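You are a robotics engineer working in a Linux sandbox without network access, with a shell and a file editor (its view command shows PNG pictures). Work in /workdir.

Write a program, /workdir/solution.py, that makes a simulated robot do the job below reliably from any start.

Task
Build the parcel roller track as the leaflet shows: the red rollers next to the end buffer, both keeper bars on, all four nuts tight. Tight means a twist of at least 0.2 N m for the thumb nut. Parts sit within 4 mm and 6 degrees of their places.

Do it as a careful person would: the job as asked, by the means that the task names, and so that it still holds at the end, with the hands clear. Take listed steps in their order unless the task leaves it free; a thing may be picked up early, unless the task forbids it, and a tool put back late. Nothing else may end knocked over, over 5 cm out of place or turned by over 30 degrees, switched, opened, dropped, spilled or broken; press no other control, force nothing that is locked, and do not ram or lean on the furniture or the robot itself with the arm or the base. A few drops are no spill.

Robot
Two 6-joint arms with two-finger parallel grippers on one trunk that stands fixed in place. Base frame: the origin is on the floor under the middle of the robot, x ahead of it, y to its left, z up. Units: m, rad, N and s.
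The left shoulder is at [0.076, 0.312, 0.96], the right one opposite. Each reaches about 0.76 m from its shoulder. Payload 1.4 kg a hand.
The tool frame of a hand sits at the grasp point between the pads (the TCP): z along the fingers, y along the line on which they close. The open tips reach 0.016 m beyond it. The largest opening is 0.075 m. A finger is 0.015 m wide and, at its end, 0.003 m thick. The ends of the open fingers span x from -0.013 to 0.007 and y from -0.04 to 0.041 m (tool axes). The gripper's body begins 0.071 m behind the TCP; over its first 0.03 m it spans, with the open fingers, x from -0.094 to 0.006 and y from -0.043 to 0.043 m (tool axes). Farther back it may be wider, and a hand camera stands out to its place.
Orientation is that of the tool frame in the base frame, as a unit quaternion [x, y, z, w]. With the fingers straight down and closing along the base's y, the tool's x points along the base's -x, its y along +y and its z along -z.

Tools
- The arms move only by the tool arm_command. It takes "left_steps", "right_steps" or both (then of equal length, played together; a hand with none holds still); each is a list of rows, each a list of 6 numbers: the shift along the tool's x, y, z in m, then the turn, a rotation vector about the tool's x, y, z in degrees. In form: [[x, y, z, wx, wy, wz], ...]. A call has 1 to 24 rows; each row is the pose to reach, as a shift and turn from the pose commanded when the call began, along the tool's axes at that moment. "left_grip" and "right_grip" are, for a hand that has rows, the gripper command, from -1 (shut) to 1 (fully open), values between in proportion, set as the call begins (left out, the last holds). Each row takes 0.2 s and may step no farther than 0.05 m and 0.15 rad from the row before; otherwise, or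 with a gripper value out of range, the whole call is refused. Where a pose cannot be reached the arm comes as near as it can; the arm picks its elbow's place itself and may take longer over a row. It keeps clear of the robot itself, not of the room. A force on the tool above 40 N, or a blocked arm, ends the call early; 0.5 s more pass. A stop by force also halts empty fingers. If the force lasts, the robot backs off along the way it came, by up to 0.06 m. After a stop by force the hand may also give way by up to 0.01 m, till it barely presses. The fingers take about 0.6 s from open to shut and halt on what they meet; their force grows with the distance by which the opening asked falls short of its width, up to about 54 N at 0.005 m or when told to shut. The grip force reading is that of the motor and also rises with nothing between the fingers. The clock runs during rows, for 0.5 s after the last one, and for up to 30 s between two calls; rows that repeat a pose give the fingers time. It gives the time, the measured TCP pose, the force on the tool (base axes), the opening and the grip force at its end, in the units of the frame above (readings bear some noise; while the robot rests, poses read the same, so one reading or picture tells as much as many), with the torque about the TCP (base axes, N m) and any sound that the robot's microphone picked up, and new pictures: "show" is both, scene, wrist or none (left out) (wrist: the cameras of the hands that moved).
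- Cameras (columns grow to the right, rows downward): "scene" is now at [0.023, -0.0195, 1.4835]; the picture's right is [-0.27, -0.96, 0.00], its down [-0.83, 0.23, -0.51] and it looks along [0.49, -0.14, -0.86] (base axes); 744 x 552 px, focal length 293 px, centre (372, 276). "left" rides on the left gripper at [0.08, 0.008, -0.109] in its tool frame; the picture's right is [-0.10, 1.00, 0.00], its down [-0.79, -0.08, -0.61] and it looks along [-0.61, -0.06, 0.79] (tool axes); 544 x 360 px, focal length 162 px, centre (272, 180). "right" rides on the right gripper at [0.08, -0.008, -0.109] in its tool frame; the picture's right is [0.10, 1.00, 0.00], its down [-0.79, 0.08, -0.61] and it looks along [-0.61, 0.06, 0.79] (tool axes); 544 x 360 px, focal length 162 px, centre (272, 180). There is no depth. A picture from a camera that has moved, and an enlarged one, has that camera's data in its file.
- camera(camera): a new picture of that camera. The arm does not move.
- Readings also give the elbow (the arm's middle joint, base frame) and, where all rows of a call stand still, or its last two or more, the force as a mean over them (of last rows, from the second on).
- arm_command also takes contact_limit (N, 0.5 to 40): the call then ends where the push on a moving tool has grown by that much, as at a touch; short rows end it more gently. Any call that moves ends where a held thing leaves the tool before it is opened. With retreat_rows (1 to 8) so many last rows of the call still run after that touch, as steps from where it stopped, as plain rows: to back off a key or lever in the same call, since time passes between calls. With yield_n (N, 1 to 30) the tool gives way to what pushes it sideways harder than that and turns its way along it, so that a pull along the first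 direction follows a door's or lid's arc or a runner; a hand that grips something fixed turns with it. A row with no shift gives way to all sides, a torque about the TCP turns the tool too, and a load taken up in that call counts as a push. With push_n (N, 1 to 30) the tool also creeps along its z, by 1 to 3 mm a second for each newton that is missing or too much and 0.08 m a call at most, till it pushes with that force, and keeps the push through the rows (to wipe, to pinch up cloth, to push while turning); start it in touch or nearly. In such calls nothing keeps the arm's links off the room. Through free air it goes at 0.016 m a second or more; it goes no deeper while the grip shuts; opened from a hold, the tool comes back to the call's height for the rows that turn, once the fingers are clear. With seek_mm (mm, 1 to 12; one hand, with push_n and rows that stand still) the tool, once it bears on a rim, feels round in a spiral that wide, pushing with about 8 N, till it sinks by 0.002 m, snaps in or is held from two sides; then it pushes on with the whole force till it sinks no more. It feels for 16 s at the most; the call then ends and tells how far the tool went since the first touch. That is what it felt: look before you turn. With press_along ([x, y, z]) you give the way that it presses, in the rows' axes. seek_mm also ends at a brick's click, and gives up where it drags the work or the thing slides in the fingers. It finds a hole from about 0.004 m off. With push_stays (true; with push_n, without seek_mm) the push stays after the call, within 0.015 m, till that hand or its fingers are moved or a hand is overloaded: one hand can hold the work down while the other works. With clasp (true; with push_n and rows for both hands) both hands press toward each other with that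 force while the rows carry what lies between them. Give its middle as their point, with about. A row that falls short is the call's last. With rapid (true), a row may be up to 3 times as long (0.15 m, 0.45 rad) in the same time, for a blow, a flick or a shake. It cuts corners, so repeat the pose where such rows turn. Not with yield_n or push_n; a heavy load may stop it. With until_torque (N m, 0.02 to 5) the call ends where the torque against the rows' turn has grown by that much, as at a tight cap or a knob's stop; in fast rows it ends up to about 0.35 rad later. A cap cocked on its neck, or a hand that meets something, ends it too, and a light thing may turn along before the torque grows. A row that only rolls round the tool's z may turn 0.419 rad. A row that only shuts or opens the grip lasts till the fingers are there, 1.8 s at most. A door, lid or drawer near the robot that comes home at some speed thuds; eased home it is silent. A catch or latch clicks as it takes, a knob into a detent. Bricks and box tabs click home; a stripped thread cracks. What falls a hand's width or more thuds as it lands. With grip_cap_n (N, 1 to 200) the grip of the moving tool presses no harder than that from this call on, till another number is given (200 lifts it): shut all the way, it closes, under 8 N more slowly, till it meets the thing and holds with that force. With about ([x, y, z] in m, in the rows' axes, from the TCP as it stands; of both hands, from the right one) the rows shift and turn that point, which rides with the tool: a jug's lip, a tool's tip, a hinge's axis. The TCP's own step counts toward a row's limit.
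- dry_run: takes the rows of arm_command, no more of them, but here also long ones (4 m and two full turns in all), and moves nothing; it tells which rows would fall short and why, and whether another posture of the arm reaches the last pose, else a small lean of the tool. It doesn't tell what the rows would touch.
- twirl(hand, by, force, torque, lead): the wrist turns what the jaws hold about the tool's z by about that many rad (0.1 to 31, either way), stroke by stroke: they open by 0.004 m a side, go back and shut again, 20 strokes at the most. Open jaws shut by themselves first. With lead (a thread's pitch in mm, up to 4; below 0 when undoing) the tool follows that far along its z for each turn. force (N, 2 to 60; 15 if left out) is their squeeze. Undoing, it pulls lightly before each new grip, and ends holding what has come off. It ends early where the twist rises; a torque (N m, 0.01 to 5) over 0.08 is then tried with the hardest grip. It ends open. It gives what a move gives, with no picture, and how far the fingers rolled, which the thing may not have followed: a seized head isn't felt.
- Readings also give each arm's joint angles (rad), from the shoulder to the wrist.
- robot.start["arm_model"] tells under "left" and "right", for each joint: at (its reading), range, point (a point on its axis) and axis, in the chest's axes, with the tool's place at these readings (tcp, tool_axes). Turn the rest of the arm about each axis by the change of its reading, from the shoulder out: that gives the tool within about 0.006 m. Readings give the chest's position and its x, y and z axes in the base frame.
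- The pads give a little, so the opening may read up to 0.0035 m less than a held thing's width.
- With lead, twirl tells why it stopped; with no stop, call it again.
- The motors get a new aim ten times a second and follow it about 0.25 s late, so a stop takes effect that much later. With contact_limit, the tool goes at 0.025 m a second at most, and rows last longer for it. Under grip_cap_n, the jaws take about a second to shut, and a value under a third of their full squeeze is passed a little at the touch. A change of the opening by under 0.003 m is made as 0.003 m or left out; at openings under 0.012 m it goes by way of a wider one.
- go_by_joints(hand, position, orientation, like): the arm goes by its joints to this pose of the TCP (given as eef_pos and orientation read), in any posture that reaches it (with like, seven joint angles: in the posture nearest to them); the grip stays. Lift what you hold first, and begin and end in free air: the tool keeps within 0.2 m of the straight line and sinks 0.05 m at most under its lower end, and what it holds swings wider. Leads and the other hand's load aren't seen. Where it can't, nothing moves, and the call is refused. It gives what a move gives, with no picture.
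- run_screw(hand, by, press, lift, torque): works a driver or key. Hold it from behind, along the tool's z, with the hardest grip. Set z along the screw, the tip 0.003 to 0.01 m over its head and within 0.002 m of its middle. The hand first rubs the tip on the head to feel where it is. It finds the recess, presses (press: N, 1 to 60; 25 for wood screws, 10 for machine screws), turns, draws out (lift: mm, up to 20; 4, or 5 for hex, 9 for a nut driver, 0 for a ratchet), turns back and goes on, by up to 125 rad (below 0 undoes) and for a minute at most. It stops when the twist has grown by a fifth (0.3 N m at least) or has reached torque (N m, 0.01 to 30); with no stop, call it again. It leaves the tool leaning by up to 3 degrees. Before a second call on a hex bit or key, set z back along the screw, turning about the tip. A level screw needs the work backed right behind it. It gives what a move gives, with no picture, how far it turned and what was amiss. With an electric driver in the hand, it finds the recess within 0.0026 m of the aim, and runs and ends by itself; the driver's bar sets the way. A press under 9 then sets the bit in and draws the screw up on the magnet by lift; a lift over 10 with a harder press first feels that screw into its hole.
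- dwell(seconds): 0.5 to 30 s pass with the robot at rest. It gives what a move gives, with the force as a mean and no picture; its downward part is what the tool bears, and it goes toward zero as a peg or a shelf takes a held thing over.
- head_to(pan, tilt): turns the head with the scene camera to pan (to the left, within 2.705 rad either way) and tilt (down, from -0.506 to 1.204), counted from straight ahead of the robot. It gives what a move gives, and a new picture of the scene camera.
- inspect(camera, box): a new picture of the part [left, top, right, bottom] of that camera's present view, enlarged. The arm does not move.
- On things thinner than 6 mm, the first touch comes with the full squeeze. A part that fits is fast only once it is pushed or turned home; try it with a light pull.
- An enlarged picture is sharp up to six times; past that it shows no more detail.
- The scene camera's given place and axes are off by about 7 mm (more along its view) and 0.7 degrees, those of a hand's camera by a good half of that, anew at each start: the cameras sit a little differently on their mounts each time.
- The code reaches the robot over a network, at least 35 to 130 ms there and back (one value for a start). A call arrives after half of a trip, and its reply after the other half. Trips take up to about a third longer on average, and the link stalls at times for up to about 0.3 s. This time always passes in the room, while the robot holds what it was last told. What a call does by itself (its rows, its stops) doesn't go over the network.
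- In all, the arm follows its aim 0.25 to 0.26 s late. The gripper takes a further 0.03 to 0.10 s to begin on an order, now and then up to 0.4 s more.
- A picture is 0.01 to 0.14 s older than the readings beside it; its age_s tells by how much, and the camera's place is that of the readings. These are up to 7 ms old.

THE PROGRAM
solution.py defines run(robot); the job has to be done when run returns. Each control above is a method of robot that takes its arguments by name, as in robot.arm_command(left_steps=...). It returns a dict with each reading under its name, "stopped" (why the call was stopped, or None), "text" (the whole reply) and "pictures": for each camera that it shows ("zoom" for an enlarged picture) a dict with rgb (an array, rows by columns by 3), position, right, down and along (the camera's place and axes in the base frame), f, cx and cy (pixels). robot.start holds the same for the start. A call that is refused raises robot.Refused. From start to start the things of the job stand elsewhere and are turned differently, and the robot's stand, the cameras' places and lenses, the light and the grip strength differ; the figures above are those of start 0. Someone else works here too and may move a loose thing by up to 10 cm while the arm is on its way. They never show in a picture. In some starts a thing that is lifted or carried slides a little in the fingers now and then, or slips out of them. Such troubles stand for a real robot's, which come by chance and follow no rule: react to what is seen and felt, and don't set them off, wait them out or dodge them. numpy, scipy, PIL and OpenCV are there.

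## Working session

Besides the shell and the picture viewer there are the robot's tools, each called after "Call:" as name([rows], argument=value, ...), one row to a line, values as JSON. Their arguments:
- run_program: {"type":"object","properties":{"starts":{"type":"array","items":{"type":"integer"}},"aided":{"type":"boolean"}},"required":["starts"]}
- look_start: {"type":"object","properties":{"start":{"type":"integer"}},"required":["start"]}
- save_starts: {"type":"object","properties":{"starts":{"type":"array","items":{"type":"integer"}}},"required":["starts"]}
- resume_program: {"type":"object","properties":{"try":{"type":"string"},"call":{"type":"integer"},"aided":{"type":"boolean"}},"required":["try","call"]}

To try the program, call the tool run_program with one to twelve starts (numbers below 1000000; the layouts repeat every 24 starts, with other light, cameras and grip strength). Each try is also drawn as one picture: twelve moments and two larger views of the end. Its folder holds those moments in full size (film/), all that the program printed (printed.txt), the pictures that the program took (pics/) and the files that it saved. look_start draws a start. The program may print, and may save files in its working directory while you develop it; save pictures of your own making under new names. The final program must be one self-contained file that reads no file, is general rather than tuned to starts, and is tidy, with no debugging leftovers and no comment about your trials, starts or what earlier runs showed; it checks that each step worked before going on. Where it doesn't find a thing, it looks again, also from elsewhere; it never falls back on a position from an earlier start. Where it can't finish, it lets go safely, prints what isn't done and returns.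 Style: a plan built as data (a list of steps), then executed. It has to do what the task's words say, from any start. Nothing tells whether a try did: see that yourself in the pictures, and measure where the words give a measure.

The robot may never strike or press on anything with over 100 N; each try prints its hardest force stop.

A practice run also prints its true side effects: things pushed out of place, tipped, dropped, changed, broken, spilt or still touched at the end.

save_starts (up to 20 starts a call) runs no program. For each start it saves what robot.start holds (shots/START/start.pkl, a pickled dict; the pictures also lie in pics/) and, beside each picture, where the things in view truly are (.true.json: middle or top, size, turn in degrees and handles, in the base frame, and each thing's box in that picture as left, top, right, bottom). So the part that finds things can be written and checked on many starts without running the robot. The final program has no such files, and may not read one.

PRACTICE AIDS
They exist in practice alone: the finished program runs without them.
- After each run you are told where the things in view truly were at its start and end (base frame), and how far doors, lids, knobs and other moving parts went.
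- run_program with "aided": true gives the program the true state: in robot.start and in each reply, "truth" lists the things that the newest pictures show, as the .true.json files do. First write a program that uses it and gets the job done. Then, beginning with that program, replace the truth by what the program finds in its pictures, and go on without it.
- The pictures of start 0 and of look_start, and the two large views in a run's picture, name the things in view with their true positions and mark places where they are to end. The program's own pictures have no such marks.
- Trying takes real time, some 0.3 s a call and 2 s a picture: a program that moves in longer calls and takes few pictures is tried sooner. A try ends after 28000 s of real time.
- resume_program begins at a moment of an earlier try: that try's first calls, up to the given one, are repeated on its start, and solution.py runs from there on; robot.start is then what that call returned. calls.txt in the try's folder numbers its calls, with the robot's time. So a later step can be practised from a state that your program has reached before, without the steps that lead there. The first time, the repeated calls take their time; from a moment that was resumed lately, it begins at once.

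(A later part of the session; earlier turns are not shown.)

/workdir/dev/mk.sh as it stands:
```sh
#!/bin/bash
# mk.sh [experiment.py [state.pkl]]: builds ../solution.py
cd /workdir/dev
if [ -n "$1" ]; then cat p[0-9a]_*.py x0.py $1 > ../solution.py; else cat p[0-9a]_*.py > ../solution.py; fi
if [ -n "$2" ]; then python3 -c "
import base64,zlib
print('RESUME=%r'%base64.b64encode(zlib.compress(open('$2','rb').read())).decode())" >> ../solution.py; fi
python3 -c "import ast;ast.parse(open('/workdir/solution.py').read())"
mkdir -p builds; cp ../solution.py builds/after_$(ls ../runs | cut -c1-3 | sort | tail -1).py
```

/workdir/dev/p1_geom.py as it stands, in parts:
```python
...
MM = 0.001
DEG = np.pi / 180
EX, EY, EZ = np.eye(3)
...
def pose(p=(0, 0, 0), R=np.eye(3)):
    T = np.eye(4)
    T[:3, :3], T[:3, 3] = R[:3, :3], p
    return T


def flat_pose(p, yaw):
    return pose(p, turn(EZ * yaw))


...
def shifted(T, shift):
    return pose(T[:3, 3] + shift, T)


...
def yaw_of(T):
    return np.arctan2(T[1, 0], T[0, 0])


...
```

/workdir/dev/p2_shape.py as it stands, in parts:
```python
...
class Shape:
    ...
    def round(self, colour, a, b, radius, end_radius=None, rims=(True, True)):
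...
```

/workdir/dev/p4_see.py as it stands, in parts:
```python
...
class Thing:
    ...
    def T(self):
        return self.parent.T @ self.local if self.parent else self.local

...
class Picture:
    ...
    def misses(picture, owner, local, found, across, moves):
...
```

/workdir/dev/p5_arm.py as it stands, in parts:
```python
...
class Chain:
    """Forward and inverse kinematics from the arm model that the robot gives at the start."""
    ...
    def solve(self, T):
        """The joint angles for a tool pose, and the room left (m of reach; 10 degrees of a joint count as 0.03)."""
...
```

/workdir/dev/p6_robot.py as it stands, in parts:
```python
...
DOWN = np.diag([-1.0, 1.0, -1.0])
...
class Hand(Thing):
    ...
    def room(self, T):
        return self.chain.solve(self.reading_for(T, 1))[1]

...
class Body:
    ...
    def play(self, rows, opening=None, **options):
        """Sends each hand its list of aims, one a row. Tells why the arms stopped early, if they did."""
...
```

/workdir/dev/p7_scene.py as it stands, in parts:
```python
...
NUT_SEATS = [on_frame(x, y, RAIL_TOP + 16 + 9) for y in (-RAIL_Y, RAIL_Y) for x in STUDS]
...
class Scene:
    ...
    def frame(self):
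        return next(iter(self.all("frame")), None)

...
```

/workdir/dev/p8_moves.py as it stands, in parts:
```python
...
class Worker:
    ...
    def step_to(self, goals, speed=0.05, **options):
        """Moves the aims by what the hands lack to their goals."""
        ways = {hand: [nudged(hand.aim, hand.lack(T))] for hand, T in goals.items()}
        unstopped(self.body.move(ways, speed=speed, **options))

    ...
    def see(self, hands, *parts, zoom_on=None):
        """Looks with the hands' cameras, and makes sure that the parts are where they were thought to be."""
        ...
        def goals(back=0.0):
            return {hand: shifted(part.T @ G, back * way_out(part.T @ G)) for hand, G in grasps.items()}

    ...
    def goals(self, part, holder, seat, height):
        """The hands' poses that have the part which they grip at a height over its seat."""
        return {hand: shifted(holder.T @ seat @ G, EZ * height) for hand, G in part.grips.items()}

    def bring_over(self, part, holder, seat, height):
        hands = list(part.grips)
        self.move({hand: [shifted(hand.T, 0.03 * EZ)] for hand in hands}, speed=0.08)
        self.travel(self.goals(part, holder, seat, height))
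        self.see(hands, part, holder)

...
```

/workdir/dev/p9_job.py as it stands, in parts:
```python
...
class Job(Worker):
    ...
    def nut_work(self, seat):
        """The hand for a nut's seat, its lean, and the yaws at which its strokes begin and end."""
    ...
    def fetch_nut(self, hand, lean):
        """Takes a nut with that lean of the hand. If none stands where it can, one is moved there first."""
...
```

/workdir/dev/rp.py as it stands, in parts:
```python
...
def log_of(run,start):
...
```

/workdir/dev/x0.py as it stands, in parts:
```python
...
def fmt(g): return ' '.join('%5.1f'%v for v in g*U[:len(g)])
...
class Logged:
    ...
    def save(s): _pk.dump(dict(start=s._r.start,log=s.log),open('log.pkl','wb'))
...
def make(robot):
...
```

```bash
cd /workdir/dev; cat p5_arm.py p6_robot.py; cat x0.py e0.py e17.py t_att.py t_fr.py tr.sh
```

```text
# ---------------------------------------------------------------- an arm's kinematics

def skew(v):
    return np.array([[0, -v[2], v[1]], [v[2], 0, -v[0]], [-v[1], v[0], 0]])


class Chain:
    """Forward and inverse kinematics from the arm model that the robot gives at the start."""

    STRAIGHT = np.array([0, 1, 0, 0, 1, 0]) * np.pi / 2     # the arm points ahead, level

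    def __init__(self, start, side):
        model = start["arm_model"][side]
        chest = pose(start["chest position"], np.array(start["chest axes"]).T)
        self.joints = [i for i, (low, high) in enumerate(model["range"]) if high > low]
        self.rest = np.array(model["at"])[self.joints]
        self.low, self.high = np.array(model["range"])[self.joints].T
        self.points = apply(chest, model["point"])[self.joints]
        self.axes = unit(np.array(model["axis"])[self.joints] @ chest[:3, :3].T)
        self.tool = chest @ pose(model["tcp"], Rotation.from_matrix(np.array(model["tool_axes"]).T).as_matrix())
        self.tool, self.points, self.axes = self.posture(self.STRAIGHT)
        self.rest = self.STRAIGHT
        self.base, self.shoulder, elbow, self.wrist, yaw_point, roll_point = self.points
        self.crossing = np.array([yaw_point[0], self.base[1], roll_point[2]])
        self.sense = np.round((self.axes * [EZ, EY, EY, EY, EZ, EX]).sum(1))
        self.upper, self.lower = (complex(*v[::2]) for v in (elbow - self.shoulder, self.wrist - elbow))

    def posture(self, q):
        """The tool's pose, and each joint's point and axis."""
        R, t, points, axes = np.eye(3), np.zeros(3), [], []
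        for point, axis, spin in zip(self.points, self.axes, turn(self.axes * (q - self.rest)[:, None])):
            points.append(R @ point + t)
            axes.append(R @ axis)
            R = R @ spin
            t = points[-1] - R @ point
        return pose(t, R) @ self.tool, np.array(points), np.array(axes)

    def jacobian(self, q):
        T, points, axes = self.posture(q)
        return np.vstack([np.cross(axes, T[:3, 3] - points).T, axes.T])

    def solve(self, T):
        """The joint angles for a tool pose, and the room left (m of reach; 10 degrees of a joint count as 0.03)."""
        moved = T @ inv(self.tool)
        crossing = apply(moved, self.crossing)
        swing = np.arctan2(*(crossing - self.base)[1::-1])
        R = turn(-EZ * swing) @ moved[:3, :3]
        pitch, roll = np.arctan2(-R[2, 0], R[0, 0]), np.arctan2(-R[1, 2], R[1, 1])
        side = np.arcsin(np.clip(R[1, 0], -1, 1))
        out = length((crossing - self.base)[:2]) - (self.shoulder - self.base)[0]
        span = complex(out, crossing[2] - self.shoulder[2])
        span -= complex(*(self.crossing - self.wrist)[::2]) * np.exp(-1j * pitch)
        a, b = abs(self.upper), abs(self.lower)
        bend = np.arccos(np.clip((abs(span) ** 2 - a * a - b * b) / (2 * a * b), -1, 1))
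        lift = np.angle(span / (a + b * np.exp(-1j * bend)))
        shoulder, elbow = np.angle(self.upper) - lift, bend + np.angle(self.lower / self.upper)
        q = self.STRAIGHT + self.sense * [swing, shoulder, elbow, pitch - shoulder - elbow, side, roll]
        return q, min(a + b - abs(span), 0.17 * np.minimum(q - self.low, self.high - q).min())


# ---------------------------------------------------------------- the robot

DOWN = np.diag([-1.0, 1.0, -1.0])


def tool_turn(yaw=0.0, lean=0.0, tip=0.0):
    """Fingers down, leaning away from the camera's side by lean, then tipped sideways about the yawed x."""
    return turn(EZ * yaw) @ turn(EX * tip) @ turn(-EY * lean) @ DOWN


def between(A, B, share):
    """A pose on the way from A to B, whose yaw never passes behind the arm."""
    a, b = (Rotation.from_matrix(T[:3, :3] @ DOWN).as_euler("ZXY") for T in (A, B))
    R = Rotation.from_euler("ZXY", a + share * (b - a)).as_matrix() @ DOWN
    return pose(A[:3, 3] + share * (B[:3, 3] - A[:3, 3]), R)


class Hand(Thing):
    """An arm's hand: where it is told to be (aim), where it reads (read) and where it truly is (T).

    The error of the reading is learnt from the hand's pictures, by a Kalman filter over the offsets of the six joints,
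    the offset of the arm's foot, and a local rest that fades as the hand moves on.
    """

    SPREAD = np.r_[np.full(6, 2 * DEG), doubt(12, 0.8), doubt(1.5, 0.4)]
    BACKLASH = 0.11 * DEG       # to either side, of the first joint, where no weight takes it up
    WIDEST = 0.075

    def __init__(self, start, side):
        super().__init__("hand", np.eye(4))
        self.side, self.outward = side, 1 if side == "left" else -1
        self.chain = Chain(start, side)
        self.fingers = [Thing("finger", np.eye(4), self, FINGERS[s]) for s in FINGERS]
        self.error, self.error_cov = np.zeros(18), np.diag(self.SPREAD ** 2)
        self.swing, self.lag = 0.0, 0.0     # the first joint's reading, and how far the arm trails it in the backlash
        self.note(start)
        self.aim, self.last_look, self.aim_known, self.calibrated = self.read, self.read, True, False
        self.last_open = self.WIDEST
        self.camera = Thing("camera", told_pose(start["pictures"][side]), self)
        self.mount = self.camera.local

    def note(self, reply):
        side = self.side
        self.read = pose(reply[side + "_eef_pos"], Rotation.from_quat(reply[side + "_orientation"]).as_matrix())
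        self.opening = reply[side + "_opening"]
        self.force, self.torque = np.array(reply[side + "_force"]), np.array(reply[side + "_torque"])
        swung = self.swing_to(self.read)
        most = self.BACKLASH / (2 if abs(swung) > DEG else 1)       # after a long swing the arm coasts on a little
        self.swing, self.lag = self.swing + swung, np.clip(self.lag + swung, -most, most)
        self.local = self.truly(self.read)
        for s, finger in zip(FINGERS, self.fingers):
            finger.local = pose(EY * s * self.opening / 2)

    def swing_to(self, read):
        return self.chain.solve(read)[0][0] - self.swing

    def effect(self, read):
        """How the error's 18 numbers move the tool at this reading."""
        foot = np.eye(6)
        foot[:3, 3:] = -skew(read[:3, 3] - self.chain.base)
        return np.c_[self.chain.jacobian(self.chain.solve(read)[0]), foot, np.eye(6)]

    def offset(self, read):
        H = self.effect(read)
        return H @ self.error - H[:, 0] * self.lag

    def truly(self, read):
        return nudged(read, self.offset(read))

    def reading_for(self, T, rounds=3):
        read = T
        for _ in range(rounds):
            read = nudged(T, -self.offset(read))
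        return read

    def lack(self, T):
        """The step of the reading that truly brings the hand to T, through the backlash if need be."""
        goal = self.reading_for(T)
        swing = self.swing_to(goal)
        idle = np.copysign(self.BACKLASH, swing) - self.lag if abs(swing) > self.BACKLASH / 3 else 0
        return gap(self.read, goal) + self.effect(goal)[:, 0] * idle

    def room(self, T):
        return self.chain.solve(self.reading_for(T, 1))[1]

    def path(self, A, B):
        """The way between two readings, as a function of its share: straight, or else by the joints and no lower."""
        (qa, room_a), (qb, room_b) = self.chain.solve(A), self.chain.solve(B)

        def straight(share):
            return between(A, B, share)

        def by_joints(share):
            T = self.chain.posture(qa + share * (qb - qa))[0]
            return shifted(T, EZ * max(0.0, (straight(share) - T)[2, 3]))

        least = min(self.chain.solve(straight(k / 8))[1] for k in range(1, 8))
        return by_joints if least < min(0.008, room_a, room_b) - 0.001 and min(room_a, room_b) > 0 else straight

    def learn(self):
        """Takes the pose that a fit has just given the hand into the filter."""
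        way = gap(self.last_look, self.read)
        keep = np.r_[np.ones(12), np.full(6, np.exp(-0.15 - length(way[:3]) / 0.1 - length(way[3:]) / 0.5))]
        error = keep * self.error
        cov = self.error_cov * np.outer(keep, keep) + np.diag((1 - keep ** 2) * self.SPREAD ** 2)
        H, axes = self.effect(self.read), np.kron(np.eye(2), self.T[:3, :3])
        found = gap(self.read, self.T) + H[:, 0] * self.lag
        gain = cov @ H.T @ np.linalg.inv(H @ cov @ H.T + axes @ self.cov @ axes.T)
        self.error, self.error_cov = error + gain @ (found - H @ error), cov - gain @ H @ cov
        self.error[12:] += found - H @ self.error
        self.last_look = self.read

    def unsure(self):
        """The doubt about the hand's pose, along its own axes."""
        H = np.kron(np.eye(2), self.T[:3, :3].T) @ self.effect(self.read)
        return np.hypot(np.sqrt(np.diag(H @ self.error_cov @ H.T)), doubt(2.5, 0.7))


class Body:
    """The robot's calls, with moves given as lists of poses."""

    def __init__(self, robot):
        self.robot, self.reply = robot, robot.start
        self.hands = [Hand(robot.start, side) for side in HANDS]
        self.greens = {}

    def call(self, name, **arguments):
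        self.reply = getattr(self.robot, name)(**arguments)
        if "left_eef_pos" in self.reply:
            for hand in self.hands:
                hand.note(self.reply)
        return self.reply

    def picture(self, name, camera, box=None):
        """A new picture of a camera, or of a box in its view."""
        if box is None:
            shot = self.call("camera", camera=name)["pictures"][name]
        else:
            shot = self.call("inspect", camera=name, box=[int(edge) for edge in box])["pictures"]["zoom"]
        return self.developed(name, shot, camera, box is None or name not in HANDS)

    def developed(self, name, shot, camera, shows_table=True):
        green = table_colour(shot["rgb"]) if shows_table else None
        if green is not None:
            self.greens[name] = green
        return Picture(shot, camera, self.greens.get(name, np.array([100.0, 130.0, 110.0])))

    def play(self, rows, opening=None, **options):
        """Sends each hand its list of aims, one a row. Tells why the arms stopped early, if they did."""
        count = len(next(iter(rows.values())))
        for first in range(0, count, 24):
            arguments = dict(options)
            for hand, aims in rows.items():
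                steps = [inv(hand.aim) @ aim for aim in aims[first:first + 24]]
                arguments[hand.side + "_steps"] = [np.r_[D[:3, 3], turn_of(D) / DEG].tolist() for D in steps]
                if opening is not None:
                    arguments[hand.side + "_grip"] = 2 * opening / Hand.WIDEST - 1
                    hand.last_open = opening or hand.last_open
            reply = self.call("arm_command", **arguments)
            stopped = reply["stopped"] or "out of reach" in reply["text"] and "cut short at the end of the arm's reach"
            for hand, aims in rows.items():
                hand.aim = hand.read if stopped else aims[first:first + 24][-1]
                hand.aim_known &= not stopped
            if stopped:
                return stopped
        return None

    def move(self, ways, speed=0.15, **options):
        """Takes each hand's aim through its list of poses, in step with the other hand's."""
        rows = {hand: [] for hand in ways}
        ends = [{hand: hand.aim for hand in ways}] + [dict(zip(ways, poses)) for poses in zip(*ways.values())]
        for begin, end in zip(ends, ends[1:]):
            paths = {hand: hand.path(begin[hand], end[hand]) for hand in ways}
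            gaps = [gap(path(k / 8), path((k + 1) / 8)) for path in paths.values() for k in range(8)]
            count = int(8 * max(max(length(g[:3]) / (0.2 * speed), length(g[3:]) / 0.14) for g in gaps)) + 1
            for hand, path in paths.items():
                rows[hand] += [path((k + 1) / count) for k in range(count)]
        return self.play(rows, **options)


# ---- development aids
import pickle as _pk, base64 as _b64, zlib as _z, time as _time, traceback as _tb
np.set_printoptions(precision=4,suppress=True,linewidth=170)
RESUME=None
U=np.r_[[1000]*3,[180/np.pi]*3]
def fmt(g): return ' '.join('%5.1f'%v for v in g*U[:len(g)])
def light(r):
    r=dict(r); r['pictures']={k:{a:b for a,b in v.items() if a!='rgb'} for k,v in r.get('pictures',{}).items()}; return r
class Logged:
    def __init__(s,robot):
        s._r=robot; s.start=robot.start; s.Refused=robot.Refused; s.log=[]; s.state=None; s.base=0; s.t=0
        if RESUME:
            s.state=_pk.loads(_z.decompress(_b64.b64decode(RESUME))); s.now=robot.start; s.start=s.state['start']; s.base=s.state['call']
    def __getattr__(s,name):
        def f(**k):
            r=getattr(s._r,name)(**k); s.log.append(dict(name=name,args=k,reply=light(r))); s.t=r.get('time',s.t)
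            if r.get('stopped'): T_('STOP',r['stopped'][:150])
            if r.get('sound') or 'thud' in r.get('text',''): T_('SOUND',r.get('sound'))
            return r
        return f
    def save(s): _pk.dump(dict(start=s._r.start,log=s.log),open('log.pkl','wb'))
_ROBOT=[None]; _TRACE=[None]
def T_(*a):
    r=_ROBOT[0]
    if _TRACE[0] is None: _TRACE[0]=open('trace.txt','w')
    print('%4d %6.1f'%(r.base+len(r.log),r.t),*a,file=_TRACE[0],flush=True)
def plain(o): return {k:v for k,v in vars(o).items() if isinstance(v,(np.ndarray,int,float,bool,str,set,np.number,np.bool_))}
def state_of(j):
    r=j.body.robot; s=j.scene; nodes=[s.table]+j.hands+s.parts
    return dict(seats=1,start=light(r.start),call=r.base+len(r.log),reply=light(j.body.reply),greens=j.body.greens,hands=[(plain(h),h.camera.local,[f.local for f in h.fingers]) for h in j.hands],
        scene=plain(s),job=plain(j),table=s.table.local,eye=s.eye and s.eye.local,
        parts=[(p.kind,nodes.index(p.parent),p.local,{j.hands.index(h):G for h,G in p.grips.items()},p.origin and p.origin[0] in nodes and (nodes.index(p.origin[0]),p.origin[1]),plain(p)) for p in s.parts])
def mark(j,name):
    st=state_of(j); _pk.dump(st,open(f"state_{st['call']}.pkl",'wb')); T_('MARK',name)
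def make(robot):
    _ROBOT[0]=robot; j=Job(robot); st=robot.state
    if st:
        s=j.scene; j.body.greens=st['greens']; j.body.reply=st['reply']; vars(s).update(st['scene']); vars(j).update(st['job']); s.table.local=st['table']; s.eye=None if st['eye'] is None else Thing('camera',st['eye'])
        for h,(v,c,fs) in zip(j.hands,st['hands']):
            vars(h).update(v); h.camera.local=c
            for f,l in zip(h.fingers,fs): f.local=l
        s.parts=[Thing(p[0],np.eye(4)) for p in st['parts']]; nodes=[s.table]+j.hands+s.parts
        for t,(k,i,l,g,*more) in zip(s.parts,st['parts']):
            if more: vars(t).update(more[1]); t.origin=(nodes[more[0][0]],more[0][1]) if more[0] else None
            t.parent,t.local,t.grips=nodes[i],l,{j.hands[h]:G for h,G in g.items()}
            if 'seats' not in st and t.parent.kind in('frame','rack'):
                q=min(RACK_SEATS if t.parent.kind=='rack' else {'bar':BAR_SEATS,'nut':NUT_SEATS,'buffer':[BUFFER_SEAT]}.get(k,ROLLER_SEATS),key=lambda q:length((q-l)[:3,3]))
                if length((q-l)[:2,3])<0.007: t.seat=q@flat_pose((0,0,0),np.pi*(l[0,0]<0))
    return j
def _wrap(cls,name,before=None,after=None):
    old=getattr(cls,name)
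    def new(s,*a,**k):
        b=before(s,*a,**k) if before else None
        r=old(s,*a,**k)
        if after: after(s,r,b,*a,**k)
        return r
    setattr(cls,name,new)
def _where(p): return '%s(%s %.0f%s)'%(p.kind,' '.join('%.3f'%v for v in p.p),yaw_of(p.T)/DEG,' FALLEN %.0f'%(np.arccos(np.clip(p.T[2,2],-1,1))/DEG) if p.fallen else '')
_wrap(Scene,'look',lambda s,hands,*a,**k:({h:h.T for h in hands},{p:p.local for p in s.parts}),
      lambda s,r,b,hands,*a,**k:T_('  look',' '.join(h.side[0]+'['+fmt(gap(b[0][h],h.T))+']' for h in hands),
            ' '.join('%s %d/%d%s'%(p.kind,p.seen,p.sought,'['+fmt(gap(b[1][p],p.local))+']' if length(gap(b[1][p],p.local)[:3])>0.0015 or p.grips else '') for p in s.parts
                     if p in b[1] and (p.grips or p.kind in('frame','rack','bar') or min(length(p.p-h.p) for h in hands)<0.06) and p.local is not b[1][p])))
_wrap(Scene,'survey',None,lambda s,r,b,*a,**k:T_('survey missing',s.missing(),' '.join(_where(p) for p in s.parts if p.parent is s.table),'| load',' '.join(p.kind[:3] for p in s.parts if p.parent is s.frame)))
_wrap(Worker,'take',lambda s,part,grasps,*a,**k:T_('take',_where(part),' '.join('%s tilt %.0f'%(h.side,np.arccos(-(part.T@G)[2,2])/DEG) for h,G in grasps.items())),
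      lambda s,r,b,part,grasps,*a,**k:T_('  taken',' '.join('['+fmt(gap(G,part.grips[h]))+'] %.4f'%h.opening for h,G in grasps.items())))
_wrap(Worker,'misses',None,lambda s,r,b,part,seat:T_('  miss',' | '.join(fmt(h.p-T[:3,3])+' F '+str(h.force) for h,T in s.goals(part,s.scene.frame,seat,0.0).items())))
_wrap(Worker,'let_go',lambda s,part,holder,place=None,*a,**k:T_('  let go',part.kind,'' if place is None else ' '.join('['+fmt(gap(T,h.T))+'] F '+str(h.force) for h,T in s.goals(part,holder,place,0.0).items())))
_wrap(Job,'twist',None,lambda s,r,b,hand,nut,torque:T_('  twist',r,hand.torque[2],'asked %.2f'%torque,'h %.1f'%((nut.local[2,3]-NUT_SEATS[0][2,3])/MM)))
_wrap(Job,'examine',None,lambda s,r,b,part:T_('  examined',_where(part),part.parent.kind))
_wrap(Job,'pull_needed',None,lambda s,r,b:T_('  pull needed %.3f'%r))
_carry_out=carry_out
def carry_out(job,name,step,*a):
    mark(job,name); return _carry_out(job,name,step,*a)
_init=Trouble.__init__
def _tr(s,*a): _init(s,*a); T_('TROUBLE',*a)
Trouble.__init__=_tr
_wrap(Worker,'free_hands',lambda s:mark(s,'free hands'))
FIRST=LAST=None; RECOVER=False
def run(robot):
    global PLAN
    robot=Logged(robot)
    try:
        j=make(robot)
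        if FIRST: PLAN=PLAN[[e[0] for e in PLAN].index(FIRST):]
        if LAST: PLAN=PLAN[:[e[0] for e in PLAN].index(LAST)+1]
        if RECOVER: PLAN=[('recover',lambda j:(j.free_hands(),j.find_parts()))]+PLAN
        work(j)
    finally:
        robot.save()

FIRST=LAST='steel roller into slot 5'; RECOVER=True
import glob,re,sys,collections
import numpy as np
rows=[]
for d in sorted(sum([glob.glob(f'../runs/{int(r):03d}_*') for r in sys.argv[1:]],[])):
    try: L=open(d+'/trace.txt').read().splitlines()
    except: continue
    cur=None
    for l in L:
        if 'MARK' in l:
            if 'free hands' in l: 
                if cur: cur['rec']+=1
                continue
            cur=dict(d=d.split('/')[-1],name=l.split('MARK ')[1],m=[],rec=0,t=float(l.split()[1])); 
            if rows and rows[-1]['d']==cur['d']: rows[-1]['dur']=cur['t']-rows[-1]['t']
            rows.append(cur)
        elif ' miss ' in l and cur:
            v=l.split('miss')[1].split('F')[0].split(); cur['m'].append([float(x) for x in v])
        elif ' look ' in l and cur: cur['m'].append(None)
by=collections.defaultdict(list)
for r in rows:
    if 'nut' in r['name'] or 'buffer' in r['name'][:12] or 'keeper' in r['name']:
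        groups=[];g=[]
        for m in r['m']:
            if m is None:
                if g: groups.append(g)
                g=[]
            else: g.append(m)
        if g: groups.append(g)
        by[r['name']].append((len(groups)-1,r['rec'],r.get('dur',0),r['d'],groups))
for k,v in by.items():
    print(k,' '.join(str(a)+'!'*b for a,b,*_ in v),' mean dur %.0f'%np.mean([x[2] for x in v]))
for k,v in by.items():
    for a,b,dur,d,groups in v:
        if a>=6 and 'nut' in k:
            print(d,k)
            for g in groups[1:]: print('    ',' | '.join('%5.1f %5.1f %5.1f'%tuple(m) for m in g))
from rp import *
import sys
def series(run,s,side):
    """per arm_command: call, q_aim, q_read, tau, read pose"""
    L=log_of(run,s) if run>27 else None; ch=Chain(L['start'],side); P=lambda r:pose(r[side+'_eef_pos'],Rotation.from_quat(r[side+'_orientation']).as_matrix())
    LK={o['call']:o for o in pickle.load(open(folder(run,s)+'/looks.pkl','rb'))}
    aim=P(L['start']); out=[]
    for n,c in enumerate(L['log']):
        if n in LK: aim=LK[n]['before']['hands'][HANDS.index(side)][0]['aim']
        if c['name']=='arm_command' and side+'_steps' in c['args']:
            r=c['reply']; row=np.array(c['args'][side+'_steps'][-1]); aim=P(r) if r['stopped'] else aim@pose(row[:3],turn(row[3:]*DEG)); q=ch.solve(P(r))[0]
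            out.append(dict(n=n+1,qa=ch.solve(aim)[0],q=q,tau=ch.jacobian(q).T@np.r_[r[side+'_force'],r[side+'_torque']],T=P(r),aim=aim,J=ch.jacobian(q),rows=len(c['args'][side+'_steps']),F=np.array(r[side+'_force'])))
    return out
if __name__=='__main__':
    run,s,side,a,b=sys.argv[1:]; S=series(int(run),int(s),side); f=lambda v,k=2:' '.join(('%5.'+str(k)+'f')%x for x in v)
    for p,x in zip(S,S[1:]):
        if int(a)<=x['n']<=int(b): print(x['n'],'%2d'%x['rows'],'dAim',f((x['qa']-p['qa'])[:5]/DEG),'| dq',f((x['q']-p['q'])[:5]/DEG),'| d',f((x['qa']-x['q'])[:5]/DEG),'| tau',f(-x['tau'][:5]))
    print(x['J'][:3]*DEG/MM)
#!/bin/bash
# tr.sh RUN START [pattern]: the trace without the standing parts
sed -E 's/ (frame|rack|bar|buffer|nut)\([-0-9. ]*\)//g' /workdir/runs/$(printf %03d $1)_start$2/trace.txt | grep -E "${3:-.}" | cut -c1-${W:-230}
```

```bash
cd /workdir/dev; export OMP_NUM_THREADS=1 OPENBLAS_NUM_THREADS=1; python3 t_att.py 35 | cut -c1-200; sed -n 1,112p p3_parts.py | grep -n -i "nut\|stud"
```

```text
near keeper bar 1 3 1 1 1 2 1 1 1 1 1 1  mean dur 32
far keeper bar 2 2 2 3 1 3 3 1 2 1 1 2  mean dur 32
thumb nut 1 on and tight 2 5 1 2 2 8 3 1 2 2 2 2  mean dur 218
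thumb nut 2 on and tight 1 3 1 1 3 1 9 1 -1!!!!!! 3 2 2  mean dur 196
thumb nut 3 on and tight 5 6 3 8 5 5 2 5 5 6!! 5  mean dur 257
thumb nut 4 on and tight 3 5 5 3 1 1! 12! 2 1 2 4  mean dur 230
end buffer 2 1 1 3 1 4 1 2 1 2 4  mean dur 35
035_start105 thumb nut 1 on and tight
       3.2  -3.6  23.0 |   1.2   0.8  23.8
      -0.3  -0.2  15.4 |   1.1  -1.0  12.0 |   0.4   0.9  23.3
       1.8  -1.2  19.2 |   0.9   0.3  27.1
      -0.1  -0.1  15.5 |   0.4  -1.6  12.7 |   2.1  -0.5  25.3
      -0.1   1.0  16.1 |   1.3  -1.6  11.5 |   1.2  -2.0  11.5 |   1.2  -1.1  27.4
       1.9  -0.6  15.8 |   2.4  -1.7  13.1 |   1.9  -0.0  26.9
      -0.8   0.0  15.5 |  -0.4  -0.5  12.3 |   0.3   1.0  22.1
       1.1  -0.7  19.8 |   2.0  -1.6   9.0 |   0.9  -1.6   5.1
035_start106 thumb nut 2 on and tight
      -0.8  -1.3  14.2 |   0.1   0.4  26.2
       1.3   1.1  16.6 |  -1.4   0.4  25.2
       2.6  -0.1  17.5 |   1.8   1.3  26.8
      -1.0  -0.3  14.8 |   0.1   0.1  11.0 |   0.0   0.1  10.5 |   1.7   1.0  25.2
       1.1  -0.6  18.7 |   0.8  -0.6  11.7 |   0.7  -0.4  11.3 |  -1.1   0.4  25.7
       2.2   1.7  16.9 |  -2.1   0.2  25.0
      -0.3   0.5  15.9 |   2.1   1.4  12.0 |   2.2   1.3  11.5 |   0.7   1.2  24.0
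       1.2   0.0  20.2 |   1.8  -0.1  11.8 |   1.5   0.4  11.3 |  -1.4   0.4  25.2
       2.1   1.2  17.3 |   1.2  -0.0   5.3
035_start101 thumb nut 3 on and tight
       1.0   0.0  19.9 |   2.7  -0.7  12.9 |   1.1  -0.6  24.0
       1.2  -0.2  22.2 |   3.6  -1.6  13.1 |   1.1   0.3  24.2
       0.5  -0.6  19.6 |   1.5  -0.9  13.1 |   1.9  -1.1  29.5
      -0.1  -0.5  18.5 |   2.9  -1.4  12.7 |   0.9  -0.6  24.3
      -0.7   0.1  19.4 |   2.2  -0.7  12.4 |   2.4  -1.4  31.2
      -1.4   0.4  15.3 |  -0.1   0.1  10.6 |  -0.2   0.9   5.3
035_start103 thumb nut 3 on and tight
      -0.3   0.8  16.9 |   0.1  -0.2  11.1 |   0.3   0.1  10.6 |   1.1  -0.5  23.7
       1.1  -0.2  18.5 |   1.5  -1.6  12.6 |   0.5  -0.8  24.7
       1.5  -1.5  21.3 |   1.1  -1.1  27.4
       1.6  -1.0  19.0 |   3.2  -1.9  11.9 |   3.5  -1.4  11.5 |   1.7  -0.3  24.2
       0.4   0.2  18.8 |   1.5  -0.5  10.6 |   1.4  -0.7  10.2 |   2.5  -1.0  30.6
      -0.2  -0.2  15.7 |   0.1  -0.1  11.4 |   0.1  -0.1  10.6 |   1.9   0.1  29.9
       0.6   1.4  16.9 |   2.7  -2.0  12.6 |   2.1  -1.8  25.6
      -1.1   0.4  16.1 |   1.4  -0.1  10.5 |   1.7  -0.9   5.1
035_start98 thumb nut 3 on and tight
       3.0   1.0  23.3 |  -2.3   1.6  19.8
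      -0.7  -4.0  17.2 |  -1.4  -1.3  21.4
       1.8  -0.4  17.0 |  -3.2   0.6   9.0 |   0.5   0.2   9.1 |  -1.7   1.1  21.2
       1.0  -0.6  14.2 |  -0.7  -0.6  11.0 |   0.1  -0.1  11.1 |  -2.9  -0.2  14.3
       0.9  -2.1  20.5 |  -0.8   0.2   8.2 |   0.9   0.2   8.6 |   2.6  -0.8  27.7
      -3.6  -0.1  13.4 |  -3.7  -0.3  20.0
035_start106 thumb nut 4 on and tight
       0.9  -0.0  19.0 |   1.3  -0.3  12.0 |   1.0   1.0  25.0
       2.6   1.6  22.4 |   0.8   1.3  25.0
      -0.0  -0.0  19.2 |  -0.0  -0.1  12.1 |  -0.4   0.5  26.1
       3.6   0.7  21.6 |   1.3   1.4  24.1
      -0.6   1.0  16.7 |   2.9  -0.5  12.9 |   1.1   0.9  28.2
       2.1   1.4  20.0 |   4.0   2.0  13.1 |   0.3   0.6  28.9
       2.2   1.0  16.6 |   2.9   1.3  12.8 |   1.3   1.5  24.4
      -1.6   0.5  15.4 |   2.8   0.2  14.0 |   1.1   0.8  27.4
       0.7   0.8  18.5 |   2.6   0.8  12.2 |   0.2   0.9  24.6
       1.8   2.1  20.4 |   2.2   0.4  12.3
      -2.3   2.5  19.3
      -1.0   0.9  17.5 |   0.0  -0.7   5.5
5:STUDS = (-201, 173)
6:RAIL_Y, RAIL_TOP, SLOT_FLOOR, AXLE_Z, STUD_TOP = 75, 45, 36, 40, 74
18:        for x in STUDS:
19:            s.round(STEEL, (x, y, RAIL_TOP), (x, y, STUD_TOP - 0.5), 2.9, rims=(False, False))
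59:def nut_shape():
110:          "bar": bar_shape(), "buffer": buffer_shape(), "nut": nut_shape(), "hand": gripper_shape()}
```

```bash
cd /workdir/dev; export OMP_NUM_THREADS=1 OPENBLAS_NUM_THREADS=1; ./tr.sh 35 98 | awk '/MARK thumb nut 3/,/MARK thumb nut 4/' | head -70
```

```text
 455  746.0 MARK thumb nut 3 on and tight
 455  746.0 take left tilt 10
 458  754.0   look l[  0.1   2.9   0.6   0.0  -0.9   0.2] frame 29/42 rack 239/241 bar 11/12 bar 13/23 nut 58/58
 462  758.1   taken [  0.0  -0.3  -0.5   0.0  -0.4   0.0] 0.0255
 465  762.2   look l[ -2.0  -2.7  -1.6   0.2   0.3  -0.4] frame 88/118 rack 197/224 bar 160/173 bar 56/84 nut 47/54[ -0.8  -0.2   1.1   0.2   0.7  -0.0]
 466  763.9   miss  -3.8  -1.0  16.9 F [ 9.3 -2.8  0.8]
 468  763.9   look l[  0.5   2.1  -0.6  -0.1  -0.0   0.2] frame 139/219 rack 234/266 bar 312/342 bar 45/63 nut 140/167[  1.3   0.2  -2.0   0.0  -2.4  -0.0]
 469  765.5   miss   3.0   1.0  23.3 F [-8.5  3.4 -1.5]
 471  767.6   miss  -2.3   1.6  19.8 F [-7.8  1.7 -0.2]
 473  767.6   look l[ -4.6  -3.5  -2.1   0.0   0.4  -0.3] frame 88/155 rack 215/258 bar 303/336 bar 61/97 nut 146/165[  0.0   0.0  -0.0   0.4   0.1  -0.1]
 474  769.8   miss  -0.7  -4.0  17.2 F [ 2.6 -1.1  0.4]
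 476  771.8   miss  -1.4  -1.3  21.4 F [ 6.4 -2.6 -0.4]
 478  771.8   look l[ -1.9   0.6  -2.5   0.1   0.4   0.0] frame 85/150 rack 228/260 bar 318/350 bar 45/72 nut 148/169[  0.1   0.0  -0.1  -0.2   0.0   0.0]
 479  773.9   miss   1.8  -0.4  17.0 F [ 7.8 -1.8  0. ]
 480  774.9   miss  -3.2   0.6   9.0 F [-7.5  2.6 -0.2]
 481  775.6   miss   0.5   0.2   9.1 F [-0.3 -0.6  1.9]
 483  778.0   miss  -1.7   1.1  21.2 F [-3.5  3.1 -0.2]
 485  778.0   look l[ -0.8  -0.8  -0.1  -0.0   0.0   0.1] frame 87/146 rack 225/251 bar 321/351 bar 48/64 nut 147/169[ -0.0   0.0   0.0  -0.2  -0.2   0.0]
 486  779.6   miss   1.0  -0.6  14.2 F [-2.9  0.8 -1. ]
 487  780.4   miss  -0.7  -0.6  11.0 F [ 2.6 -0.6  1.4]
 488  781.2   miss   0.1  -0.1  11.1 F [ 3.  -1.5  3.5]
 490  783.6   miss  -2.9  -0.2  14.3 F [ 3.4 -1.4 -1.1]
 492  783.6   look l[ -0.5  -0.3  -0.9  -0.1   0.0  -0.2] frame 101/173 rack 225/267 bar 292/324 bar 54/77 nut 153/171[  0.1   0.0  -0.1  -0.0   0.1   0.0]
 493  785.8   miss   0.9  -2.1  20.5 F [ 7.7 -3.2 -0.1]
 494  787.0   miss  -0.8   0.2   8.2 F [-4.5  1.2 -0.1]
 495  787.7   miss   0.9   0.2   8.6 F [1.2 0.2 3.7]
 497  789.7   miss   2.6  -0.8  27.7 F [-3.3  0.9 -1.5]
 499  789.7   look l[ -1.9  -0.5  -1.2  -0.0   0.1   0.1] frame 125/172 rack 214/234 bar 347/371 bar 47/65 nut 142/163[  0.2  -0.0  -0.4   0.3   0.2  -0.0]
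 500  792.1   miss  -3.6  -0.1  13.4 F [ 3.5 -1.7  0.3]
 502  794.1   miss  -3.7  -0.3  20.0 F [ 0.  -0.2  0.9]
 504  794.1   look l[ -0.3   0.5   2.2   0.0  -0.4  -0.1] frame 116/163 rack 219/249 bar 336/356 bar 47/64 nut 144/167[ -0.3   0.0   0.4  -0.3  -0.6   0.0]
 505  795.8 TROUBLE a move was cut short at the end of the arm's reach
 505  795.8 MARK free hands
 506  796.6 TROUBLE a move was cut short at the end of the arm's reach
 507  798.1 STOP stopped in row 1 (left hand): the force on the tool changed by as much as was asked; the commanded pose now lies on the row's line, as far along as th
 510  801.0 TROUBLE a move was cut short at the end of the arm's reach
 510  801.0 MARK free hands
 512  804.2 survey missing [] | load ste ste red ste ste red ste ste bar bar nut nut nut
 514  811.2   look l[  6.4   3.5   4.7   0.1  -0.6   0.5] frame 91/121[ -2.2  -0.8   0.0   0.0  -0.0   0.0] bar 158/168 bar 0/0 nut 58/58 rack 187/203[ -1.4  -1.1  -0.0   0.0  -0.0  -0.1]
 520  818.9   look l[  2.0   0.0   0.9  -0.6  -0.1   0.1] frame 95/126 bar 30/43 bar 60/67 nut 52/57 rack 113/114
 522  824.3   look l[ -0.7  -0.7   0.6   0.4   0.3  -0.0] frame 98/110 bar 157/160 bar 33/33 nut 57/58 rack 109/154
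 540  866.1   look l[ -0.2   0.1  -0.1   0.1   0.0   0.0] frame 100/109 bar 155/159 bar 33/35 nut 60/61 rack 118/163
 557  917.6   look l[  0.1   0.1   0.0  -0.1   0.0  -0.1] frame 104/110 bar 156/158 bar 34/35 nut 58/61 rack 113/160
 574  969.6   look l[  0.2   0.3  -0.0   0.2  -0.0   0.2] frame 100/108 bar 154/159 bar 34/36 nut 59/60 rack 115/157
 584 1000.5 STOP stopped in row 13 (left hand): the torque grew by the amount asked; the commanded pose is now the measured one
 588 1004.5   look l[  0.1  -0.0   0.4  -0.3   0.1  -0.1] frame 137/146 bar 212/236 bar 34/35 nut 189/213 rack 264/312
 595 1010.8   twist True 0.6 asked 0.46 h 0.3
 597 1013.0 MARK thumb nut 4 on and tight
```

```bash
cd /workdir/dev; export OMP_NUM_THREADS=1 OPENBLAS_NUM_THREADS=1; python3 t_fr.py 35 98 left 462 510; cat > t_z.py <<'E'
from rp import *
L=log_of(35,98); ch=Chain(L['start'],'left')
print(ch.low/DEG,ch.high/DEG)
for n in (466,469,479,480,500,505,506,510):
    r=L['log'][n-1]['reply']; T=pose(r['left_eef_pos'],Rotation.from_quat(r['left_orientation']).as_matrix())
    print(n,np.round(np.array(r['left_joint angles'])/DEG,1),np.round(ch.solve(T)[0]/DEG,1),'%.4f'%ch.solve(T)[1],r['left_eef_pos'],'yaw',yaw_of(T@pose(R=DOWN))/DEG)
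    if n>=505: print(r['text'][:500])
E
python3 t_z.py
```

```text
462  1 dAim  0.00  0.00  0.00  0.00  0.00 | dq  0.00  0.12 -0.07 -0.22  0.43 | d  0.04  0.36 -0.11 -0.22  0.10 | tau  0.29 -0.03 -0.19 -0.14 -0.19
463  2 dAim -0.13 -5.26 -1.45  6.69 -0.11 | dq -0.21 -4.73 -0.96  6.30 -0.19 | d  0.13 -0.17 -0.60  0.17  0.18 | tau -0.22  0.01  0.14  0.13  0.08
464 12 dAim -3.81 37.51 -80.79 41.61  6.48 | dq -3.59 37.42 -81.06 41.31  5.91 | d -0.08 -0.08 -0.34  0.47  0.74 | tau -0.43 -1.27 -2.15 -2.00  0.20
466  1 dAim -0.50 -2.19  4.93 -3.78  0.79 | dq -0.20 -1.56  4.64 -3.04  1.03 | d -0.38 -0.71 -0.05 -0.27  0.51 | tau  0.12  1.42  2.55  2.27 -0.01
469  1 dAim  0.01  5.36 -9.83  5.86 -0.24 | dq -0.12  3.66 -8.21  4.56  0.04 | d -0.25  0.98 -1.67  1.03  0.23 | tau  0.23 -1.70 -2.44 -2.18 -0.00
470  2 dAim  0.35  1.59 -5.55  5.00 -0.51 | dq  0.10  1.28 -4.62  4.56 -0.44 | d  0.00  1.30 -2.60  1.47  0.15 | tau  0.36 -1.63 -2.32 -2.17 -0.07
471  2 dAim  0.24  0.47  1.76 -2.07  0.15 | dq  0.10  0.61  1.78 -1.57  0.01 | d  0.15  1.15 -2.61  0.97  0.30 | tau -0.42 -0.96 -1.80 -1.88  0.11
474  1 dAim -0.54  1.02 -1.63 -0.52  0.60 | dq -0.19  0.47 -0.83 -1.10  0.35 | d -0.20  1.71 -3.42  1.56  0.55 | tau -0.17  0.49  0.71  0.66  0.04
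475  2 dAim -0.17  0.26 -4.05  4.29 -0.29 | dq -0.22  0.71 -4.80  4.33  0.02 | d -0.15  1.26 -2.67  1.52  0.24 | tau  0.21 -0.36 -0.52 -0.50 -0.03
476  2 dAim -0.14 -0.18  2.93 -2.64  0.24 | dq -0.01  0.15  2.18 -1.97  0.07 | d -0.28  0.93 -1.93  0.86  0.42 | tau -0.24  0.52  1.35  1.63  0.09
479  1 dAim -0.17  0.17  0.36 -1.18  0.02 | dq -0.21  0.73 -0.98 -0.67 -0.00 | d -0.24  0.37 -0.59  0.34  0.44 | tau  0.38  0.81  1.63  1.85 -0.09
480  2 dAim  0.27 -1.04  4.79 -3.49  0.03 | dq  0.37 -1.92  5.61 -3.08  0.19 | d -0.34  1.25 -1.40 -0.06  0.28 | tau  0.10 -1.08 -1.92 -1.96  0.02
481  1 dAim -0.30  0.97 -0.79 -0.53 -0.17 | dq -0.39  1.52 -3.01  1.22 -0.26 | d -0.25  0.70  0.82 -1.82  0.37 | tau -0.35  0.98  0.51  0.03  0.08
482  4 dAim  0.28  1.31 -10.28  9.19 -0.28 | dq  0.16  0.65 -6.91  6.02  0.04 | d -0.13  1.36 -2.55  1.36  0.05 | tau  0.42 -0.43 -0.64 -0.68 -0.16
483  2 dAim  0.13  1.30  0.32 -1.46  0.05 | dq -0.02  0.33  2.21 -2.19 -0.06 | d  0.01  2.33 -4.44  2.08  0.16 | tau  0.98 -0.57 -0.96 -1.06 -0.31
486  1 dAim -0.26  2.76 -4.38  1.62 -0.13 | dq -0.06  2.37 -3.14  0.67  0.13 | d -0.18  2.72 -5.68  3.03 -0.11 | tau -0.09 -0.82 -0.85 -0.71  0.04
487  1 dAim -0.18 -2.69  7.52 -4.73 -0.26 | dq -0.15 -2.06  4.83 -2.83 -0.34 | d -0.22  2.09 -2.98  1.13 -0.02 | tau  0.12  1.00  0.93  0.64 -0.06
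488  1 dAim -0.03  0.48  0.65 -0.96  0.09 | dq -0.04  0.53 -1.08  0.56  0.10 | d -0.21  2.04 -1.26 -0.39 -0.03 | tau -0.21  2.07  1.54  0.76  0.04
489  4 dAim  0.17  3.16 -14.15 10.75  0.01 | dq  0.04  4.17 -13.27  9.25  0.18 | d -0.08  1.02 -2.14  1.12 -0.20 | tau  0.01 -0.36 -0.44 -0.49 -0.02
490  2 dAim -0.10 -5.69 13.98 -8.29 -0.20 | dq  0.00 -4.25 12.75 -7.17 -0.42 | d -0.19 -0.42 -0.90 -0.01  0.01 | tau -0.13 -0.17  0.46  0.85  0.06
493  1 dAim -0.15 -2.42  4.18 -3.23  0.26 | dq -0.00 -3.53  5.29 -4.09  0.03 | d -0.34  0.69 -2.02  0.86  0.24 | tau -0.37  0.80  1.76  1.97  0.14
494  2 dAim -0.13  0.63  2.30 -2.07  0.24 | dq -0.21 -0.30  3.41 -2.52 -0.02 | d -0.26  1.63 -3.13  1.30  0.50 | tau -0.07 -0.60 -1.10 -1.12  0.08
495  1 dAim  0.30  1.15 -1.32  0.44  0.26 | dq  0.16  0.69 -1.45  0.67  0.15 | d -0.12  2.09 -2.99  1.07  0.60 | tau  0.28  1.97  1.20  0.28 -0.11
496  3 dAim  0.16  0.68 -8.05  7.57 -0.51 | dq -0.05  0.87 -5.98  5.68 -0.12 | d  0.09  1.90 -5.06  2.95  0.21 | tau -0.04 -0.41 -0.19  0.04  0.06
497  1 dAim  0.18  2.58 -3.68  0.90  0.22 | dq  0.17  3.42 -6.88  2.67  0.14 | d  0.10  1.06 -1.86  1.19  0.29 | tau -0.09 -1.07 -1.01 -0.81  0.03
500  2 dAim -0.03 -1.08  4.69 -3.28  0.38 | dq -0.04 -0.90  4.94 -2.86  0.08 | d  0.11  0.89 -2.10  0.78  0.59 | tau -0.28  0.51  0.81  0.86  0.07
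501  2 dAim -0.16  3.94 -12.09  7.76 -0.29 | dq -0.01  2.93 -10.52  6.67  0.10 | d -0.04  1.89 -3.68  1.87  0.20 | tau  0.51  0.17 -0.05 -0.24 -0.16
502  2 dAim -0.00  1.47  0.00 -1.39  0.21 | dq  0.10  2.13 -1.20 -0.36 -0.17 | d -0.14  1.23 -2.48  0.84  0.59 | tau -0.08  0.47  0.24  0.03  0.03
505  1 dAim -0.34  0.80  0.00 -0.34 -0.03 | dq  0.06 -0.78  1.68 -0.90  0.01 | d -0.54  2.82 -4.16  1.39  0.55 | tau  0.14 -0.21 -0.21 -0.20 -0.02
506  2 dAim -0.03 -3.11  0.00  3.11 -0.00 | dq -0.24  1.47 -3.66  1.94 -0.01 | d -0.33 -1.76 -0.50  2.56  0.55 | tau -0.74 -0.06  0.06  0.17  0.27
507  3 dAim  0.34 -3.74 15.78 -11.85 -0.51 | dq  0.01 -5.50 15.27 -9.29  0.05 | d  0.00  0.00  0.00  0.00  0.00 | tau -0.20 -0.22 -0.14 -0.05  0.04
508  1 dAim  0.00  0.00  0.00  0.00  0.00 | dq  0.04  0.22 -1.03  0.71  0.13 | d -0.04 -0.22  1.03 -0.71 -0.13 | tau -0.20  0.44  0.93  1.11  0.07
509  1 dAim  0.00  0.00  0.00  0.00  0.00 | dq -0.02  0.24 -0.38  0.26 -0.02 | d -0.02 -0.46  1.41 -0.97 -0.11 | tau -0.09  0.26  0.44  0.47  0.05
510  3 dAim  0.01  3.24 -15.78 12.56  0.10 | dq  0.01  2.38 -12.28  8.96 -0.08 | d -0.03  0.40 -2.08  2.63  0.07 | tau  0.23  0.20  0.09 -0.01 -0.05
[[ 3.0361  0.3139 -3.2878 -3.3331 -1.8354  0.3435]
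 [-3.5217  0.2475 -2.5924 -2.6281  2.2444 -0.6846]
 [ 0.     -4.2964 -4.742  -0.3399  0.1963 -0.0517]]
[-148.0002  -88.        2.0002  -88.        2.0002 -118.0001] [173.     118.0001 175.0002  88.     178.0002 118.0001]
466 [19.5 59.3  0.  46.  61.7 92.  -0.5] [19.5 59.3 46.1 61.7 92.  -0.4] 0.0205 [0.5428, 0.1352, 0.8437] yaw -19.934143570794546
469 [19.4 63.   0.  37.8 66.3 92.  -0.8] [19.4 62.9 37.9 66.2 92.  -0.9] 0.0114 [0.5508, 0.1341, 0.849] yaw -20.312350865161882
479 [19.  67.3  0.  29.7 70.3 92.1 -1.2] [19.  66.8 30.7 69.8 92.  -1.2] 0.0056 [0.5573, 0.1362, 0.8472] yaw -20.18008628618067
480 [19.3 64.8  0.  36.4 66.5 92.1 -1.1] [19.3 64.9 36.3 66.7 92.2 -1.1] 0.0099 [0.5517, 0.1351, 0.839] yaw -20.410699942722566
500 [18.9 68.4  0.  28.  71.8 91.8 -1.3] [18.9 68.4 27.9 71.8 91.8 -1.3] 0.0040 [0.5558, 0.1368, 0.8451] yaw -20.259785291368775
505 [19.1 73.9  0.  15.6 78.4 91.8 -1.5] [19.1 72.7 17.9 77.2 91.8 -1.5] 0.0003 [0.5587, 0.1343, 0.8515] yaw -20.604704681226515
time: 795.8
left_eef_pos: [0.5587, 0.1343, 0.8515]
left_orientation: [0.176, 0.979, -0.001, 0.107]
left_force: [-0.6, 0.5, -0.2]
left_torque: [-0.01, 0.03, -0.01]
left_opening: 0.0255
left_finger_force: 52.5
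left_joint angles: [0.333, 1.29, 0.0, 0.272, 1.368, 1.602, -0.026]
left_elbow: [0.3189, 0.211, 1.033]
left hand out of reach, approached as far as the arm can: row 1 (row 1: the arm can't take that pose from this posture; short by 0.009 m and 0.017 rad)
right_eef_pos: [0.2665, -0.4639, 0.986
506 [18.8 73.6  0.  15.6 78.4 91.8 -1.6] [18.8 74.2 14.3 79.2 91.8 -1.7] 0.0000 [0.56, 0.1363, 0.8544] yaw -20.51975640444533
time: 796.6
left_eef_pos: [0.56, 0.1363, 0.8544]
left_orientation: [0.175, 0.978, -0.001, 0.109]
left_force: [0.1, -1.5, -0.3]
left_torque: [-0.04, -0.02, -0.01]
left_opening: 0.0255
left_finger_force: 52.5
left_joint angles: [0.328, 1.285, 0.0, 0.272, 1.368, 1.602, -0.028]
left_elbow: [0.3189, 0.2119, 1.0349]
left hand out of reach, approached as far as the arm can: row 1 (row 1: the arm can't take that pose from this posture; short by 0.006 m and 0.0 rad)
right_eef_pos: [0.2665, -0.4639, 0.986
510 [18.9 71.5  0.  15.9 79.7 91.9 -1.6] [18.9 71.5 15.8 79.8 91.8 -1.6] 0.0001 [0.5571, 0.1371, 0.8708] yaw -20.537606748632154
time: 801.0
left_eef_pos: [0.5571, 0.1371, 0.8708]
left_orientation: [0.175, 0.978, -0.001, 0.113]
left_force: [0.1, 0.4, 0.4]
left_torque: [-0.02, 0.01, 0.01]
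left_opening: 0.0396
left_finger_force: 0.0
left_joint angles: [0.33, 1.248, 0.0, 0.278, 1.391, 1.604, -0.028]
left_elbow: [0.316, 0.2119, 1.0439]
left hand out of reach, approached as far as the arm can: row 3 (row 3: the arm can't take that pose from this posture; short by 0.016 m and 0.0 rad)
right_eef_pos: [0.2669, -0.4636, 0.9865]
ri
```

```bash
cd /workdir/dev; export OMP_NUM_THREADS=1 OPENBLAS_NUM_THREADS=1; sed -n 55,75p p3_parts.py; grep -l seek_mm e*.py old/* 2>/dev/null; cat > e19.py <<'E'
def run(robot):
    robot=Logged(robot)
    try:
        j=make(robot); frame=j.scene.frame; seat=NUT_SEATS[2]
        hand,lean,begin,end=j.nut_work(seat); print(lean,begin/DEG,end/DEG)
        nut=j.fetch_nut(hand,lean)
        spin=(begin+end)/2-yaw_of(frame.T@seat@nut.grips[hand]@pose(R=DOWN)); seat=seat@flat_pose((0,0,0),spin); depth=0.013
        j.bring_over(nut,frame,seat,depth+0.016)
        def lower(h):
            j.step_to(j.goals(nut,frame,aim,depth+h)); return j.misses(nut,seat)
        for k,(dx,dy) in enumerate([(0,0),(2,0),(-2,0),(0,2),(0,-2),(0,0),(2,2),(-2,-2)]):
            aim=shifted(seat,np.array([dx,dy,0])*MM@frame.T[:3,:3])
            lower(0.008); j.see([hand],nut,frame,zoom_on=nut); lower(0.003)
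            m=lambda:fmt(hand.p-j.goals(nut,frame,seat,0.0)[hand][:3,3])
            a=m(); t=robot.t; before=hand.aim
            j.body.play({hand:[hand.aim]*3},push_n=6,seek_mm=5,press_along=(hand.aim[:3,:3].T@-EZ).tolist())
            txt=[l for l in j.body.reply['text'].splitlines() if not l.startswith(('left_','right_','time','chest','head'))]
            print(k,dx,dy,'|',a,'|',m(),'| %.1f s'%(robot.t-t),hand.force,'room %.3f'%hand.room(hand.T),txt)
            hand.aim=hand.read
            j.body.play({hand:[shifted(hand.aim,EZ*0.01),shifted(hand.aim,EZ*0.02),shifted(hand.aim,EZ*0.03)]})
            print('     lifted',m(),hand.force)
    finally:
        robot.save()
E
./mk.sh e19.py ../runs/035_start101/state_526.pkl
```

```text
        s.hole((0, y, 25), 4.8)
    return s.done()


def nut_shape():
    s = Shape(ribbed=True)
    s.round(BLACK, (0, 0, -3.9), (0, 0, 9), 13.1)
    s.round(YELLOW, (0, 0, -9), (0, 0, -3.9), 9.2)
    for z in (-9, 9):
        s.hole((0, 0, z), 3.3)
    return s.done()


# A finger of a shut hand, in the tool's axes: at each z, its span in x and in y.
FINGER = np.array([(16, 6.5, -4.8, 0.1, 2.8), (2.9, 6.3, -16.4, 0.05, 5.2), (-11.2, 6.7, -29, 0.9, 7.6),
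                   (-27.2, 6.5, -44.6, 2.2, 14.35), (-47.1, 6.4, -54, 2.2, 22.7), (-66.5, 5.4, -52.1, 3.3, 29)])


def finger_shape(side):
    sections = [[(x, side * y, z) for x, y in ((near, pad), (far, pad), (far, back), (near, back))]
                for z, near, far, pad, back in FINGER]
```

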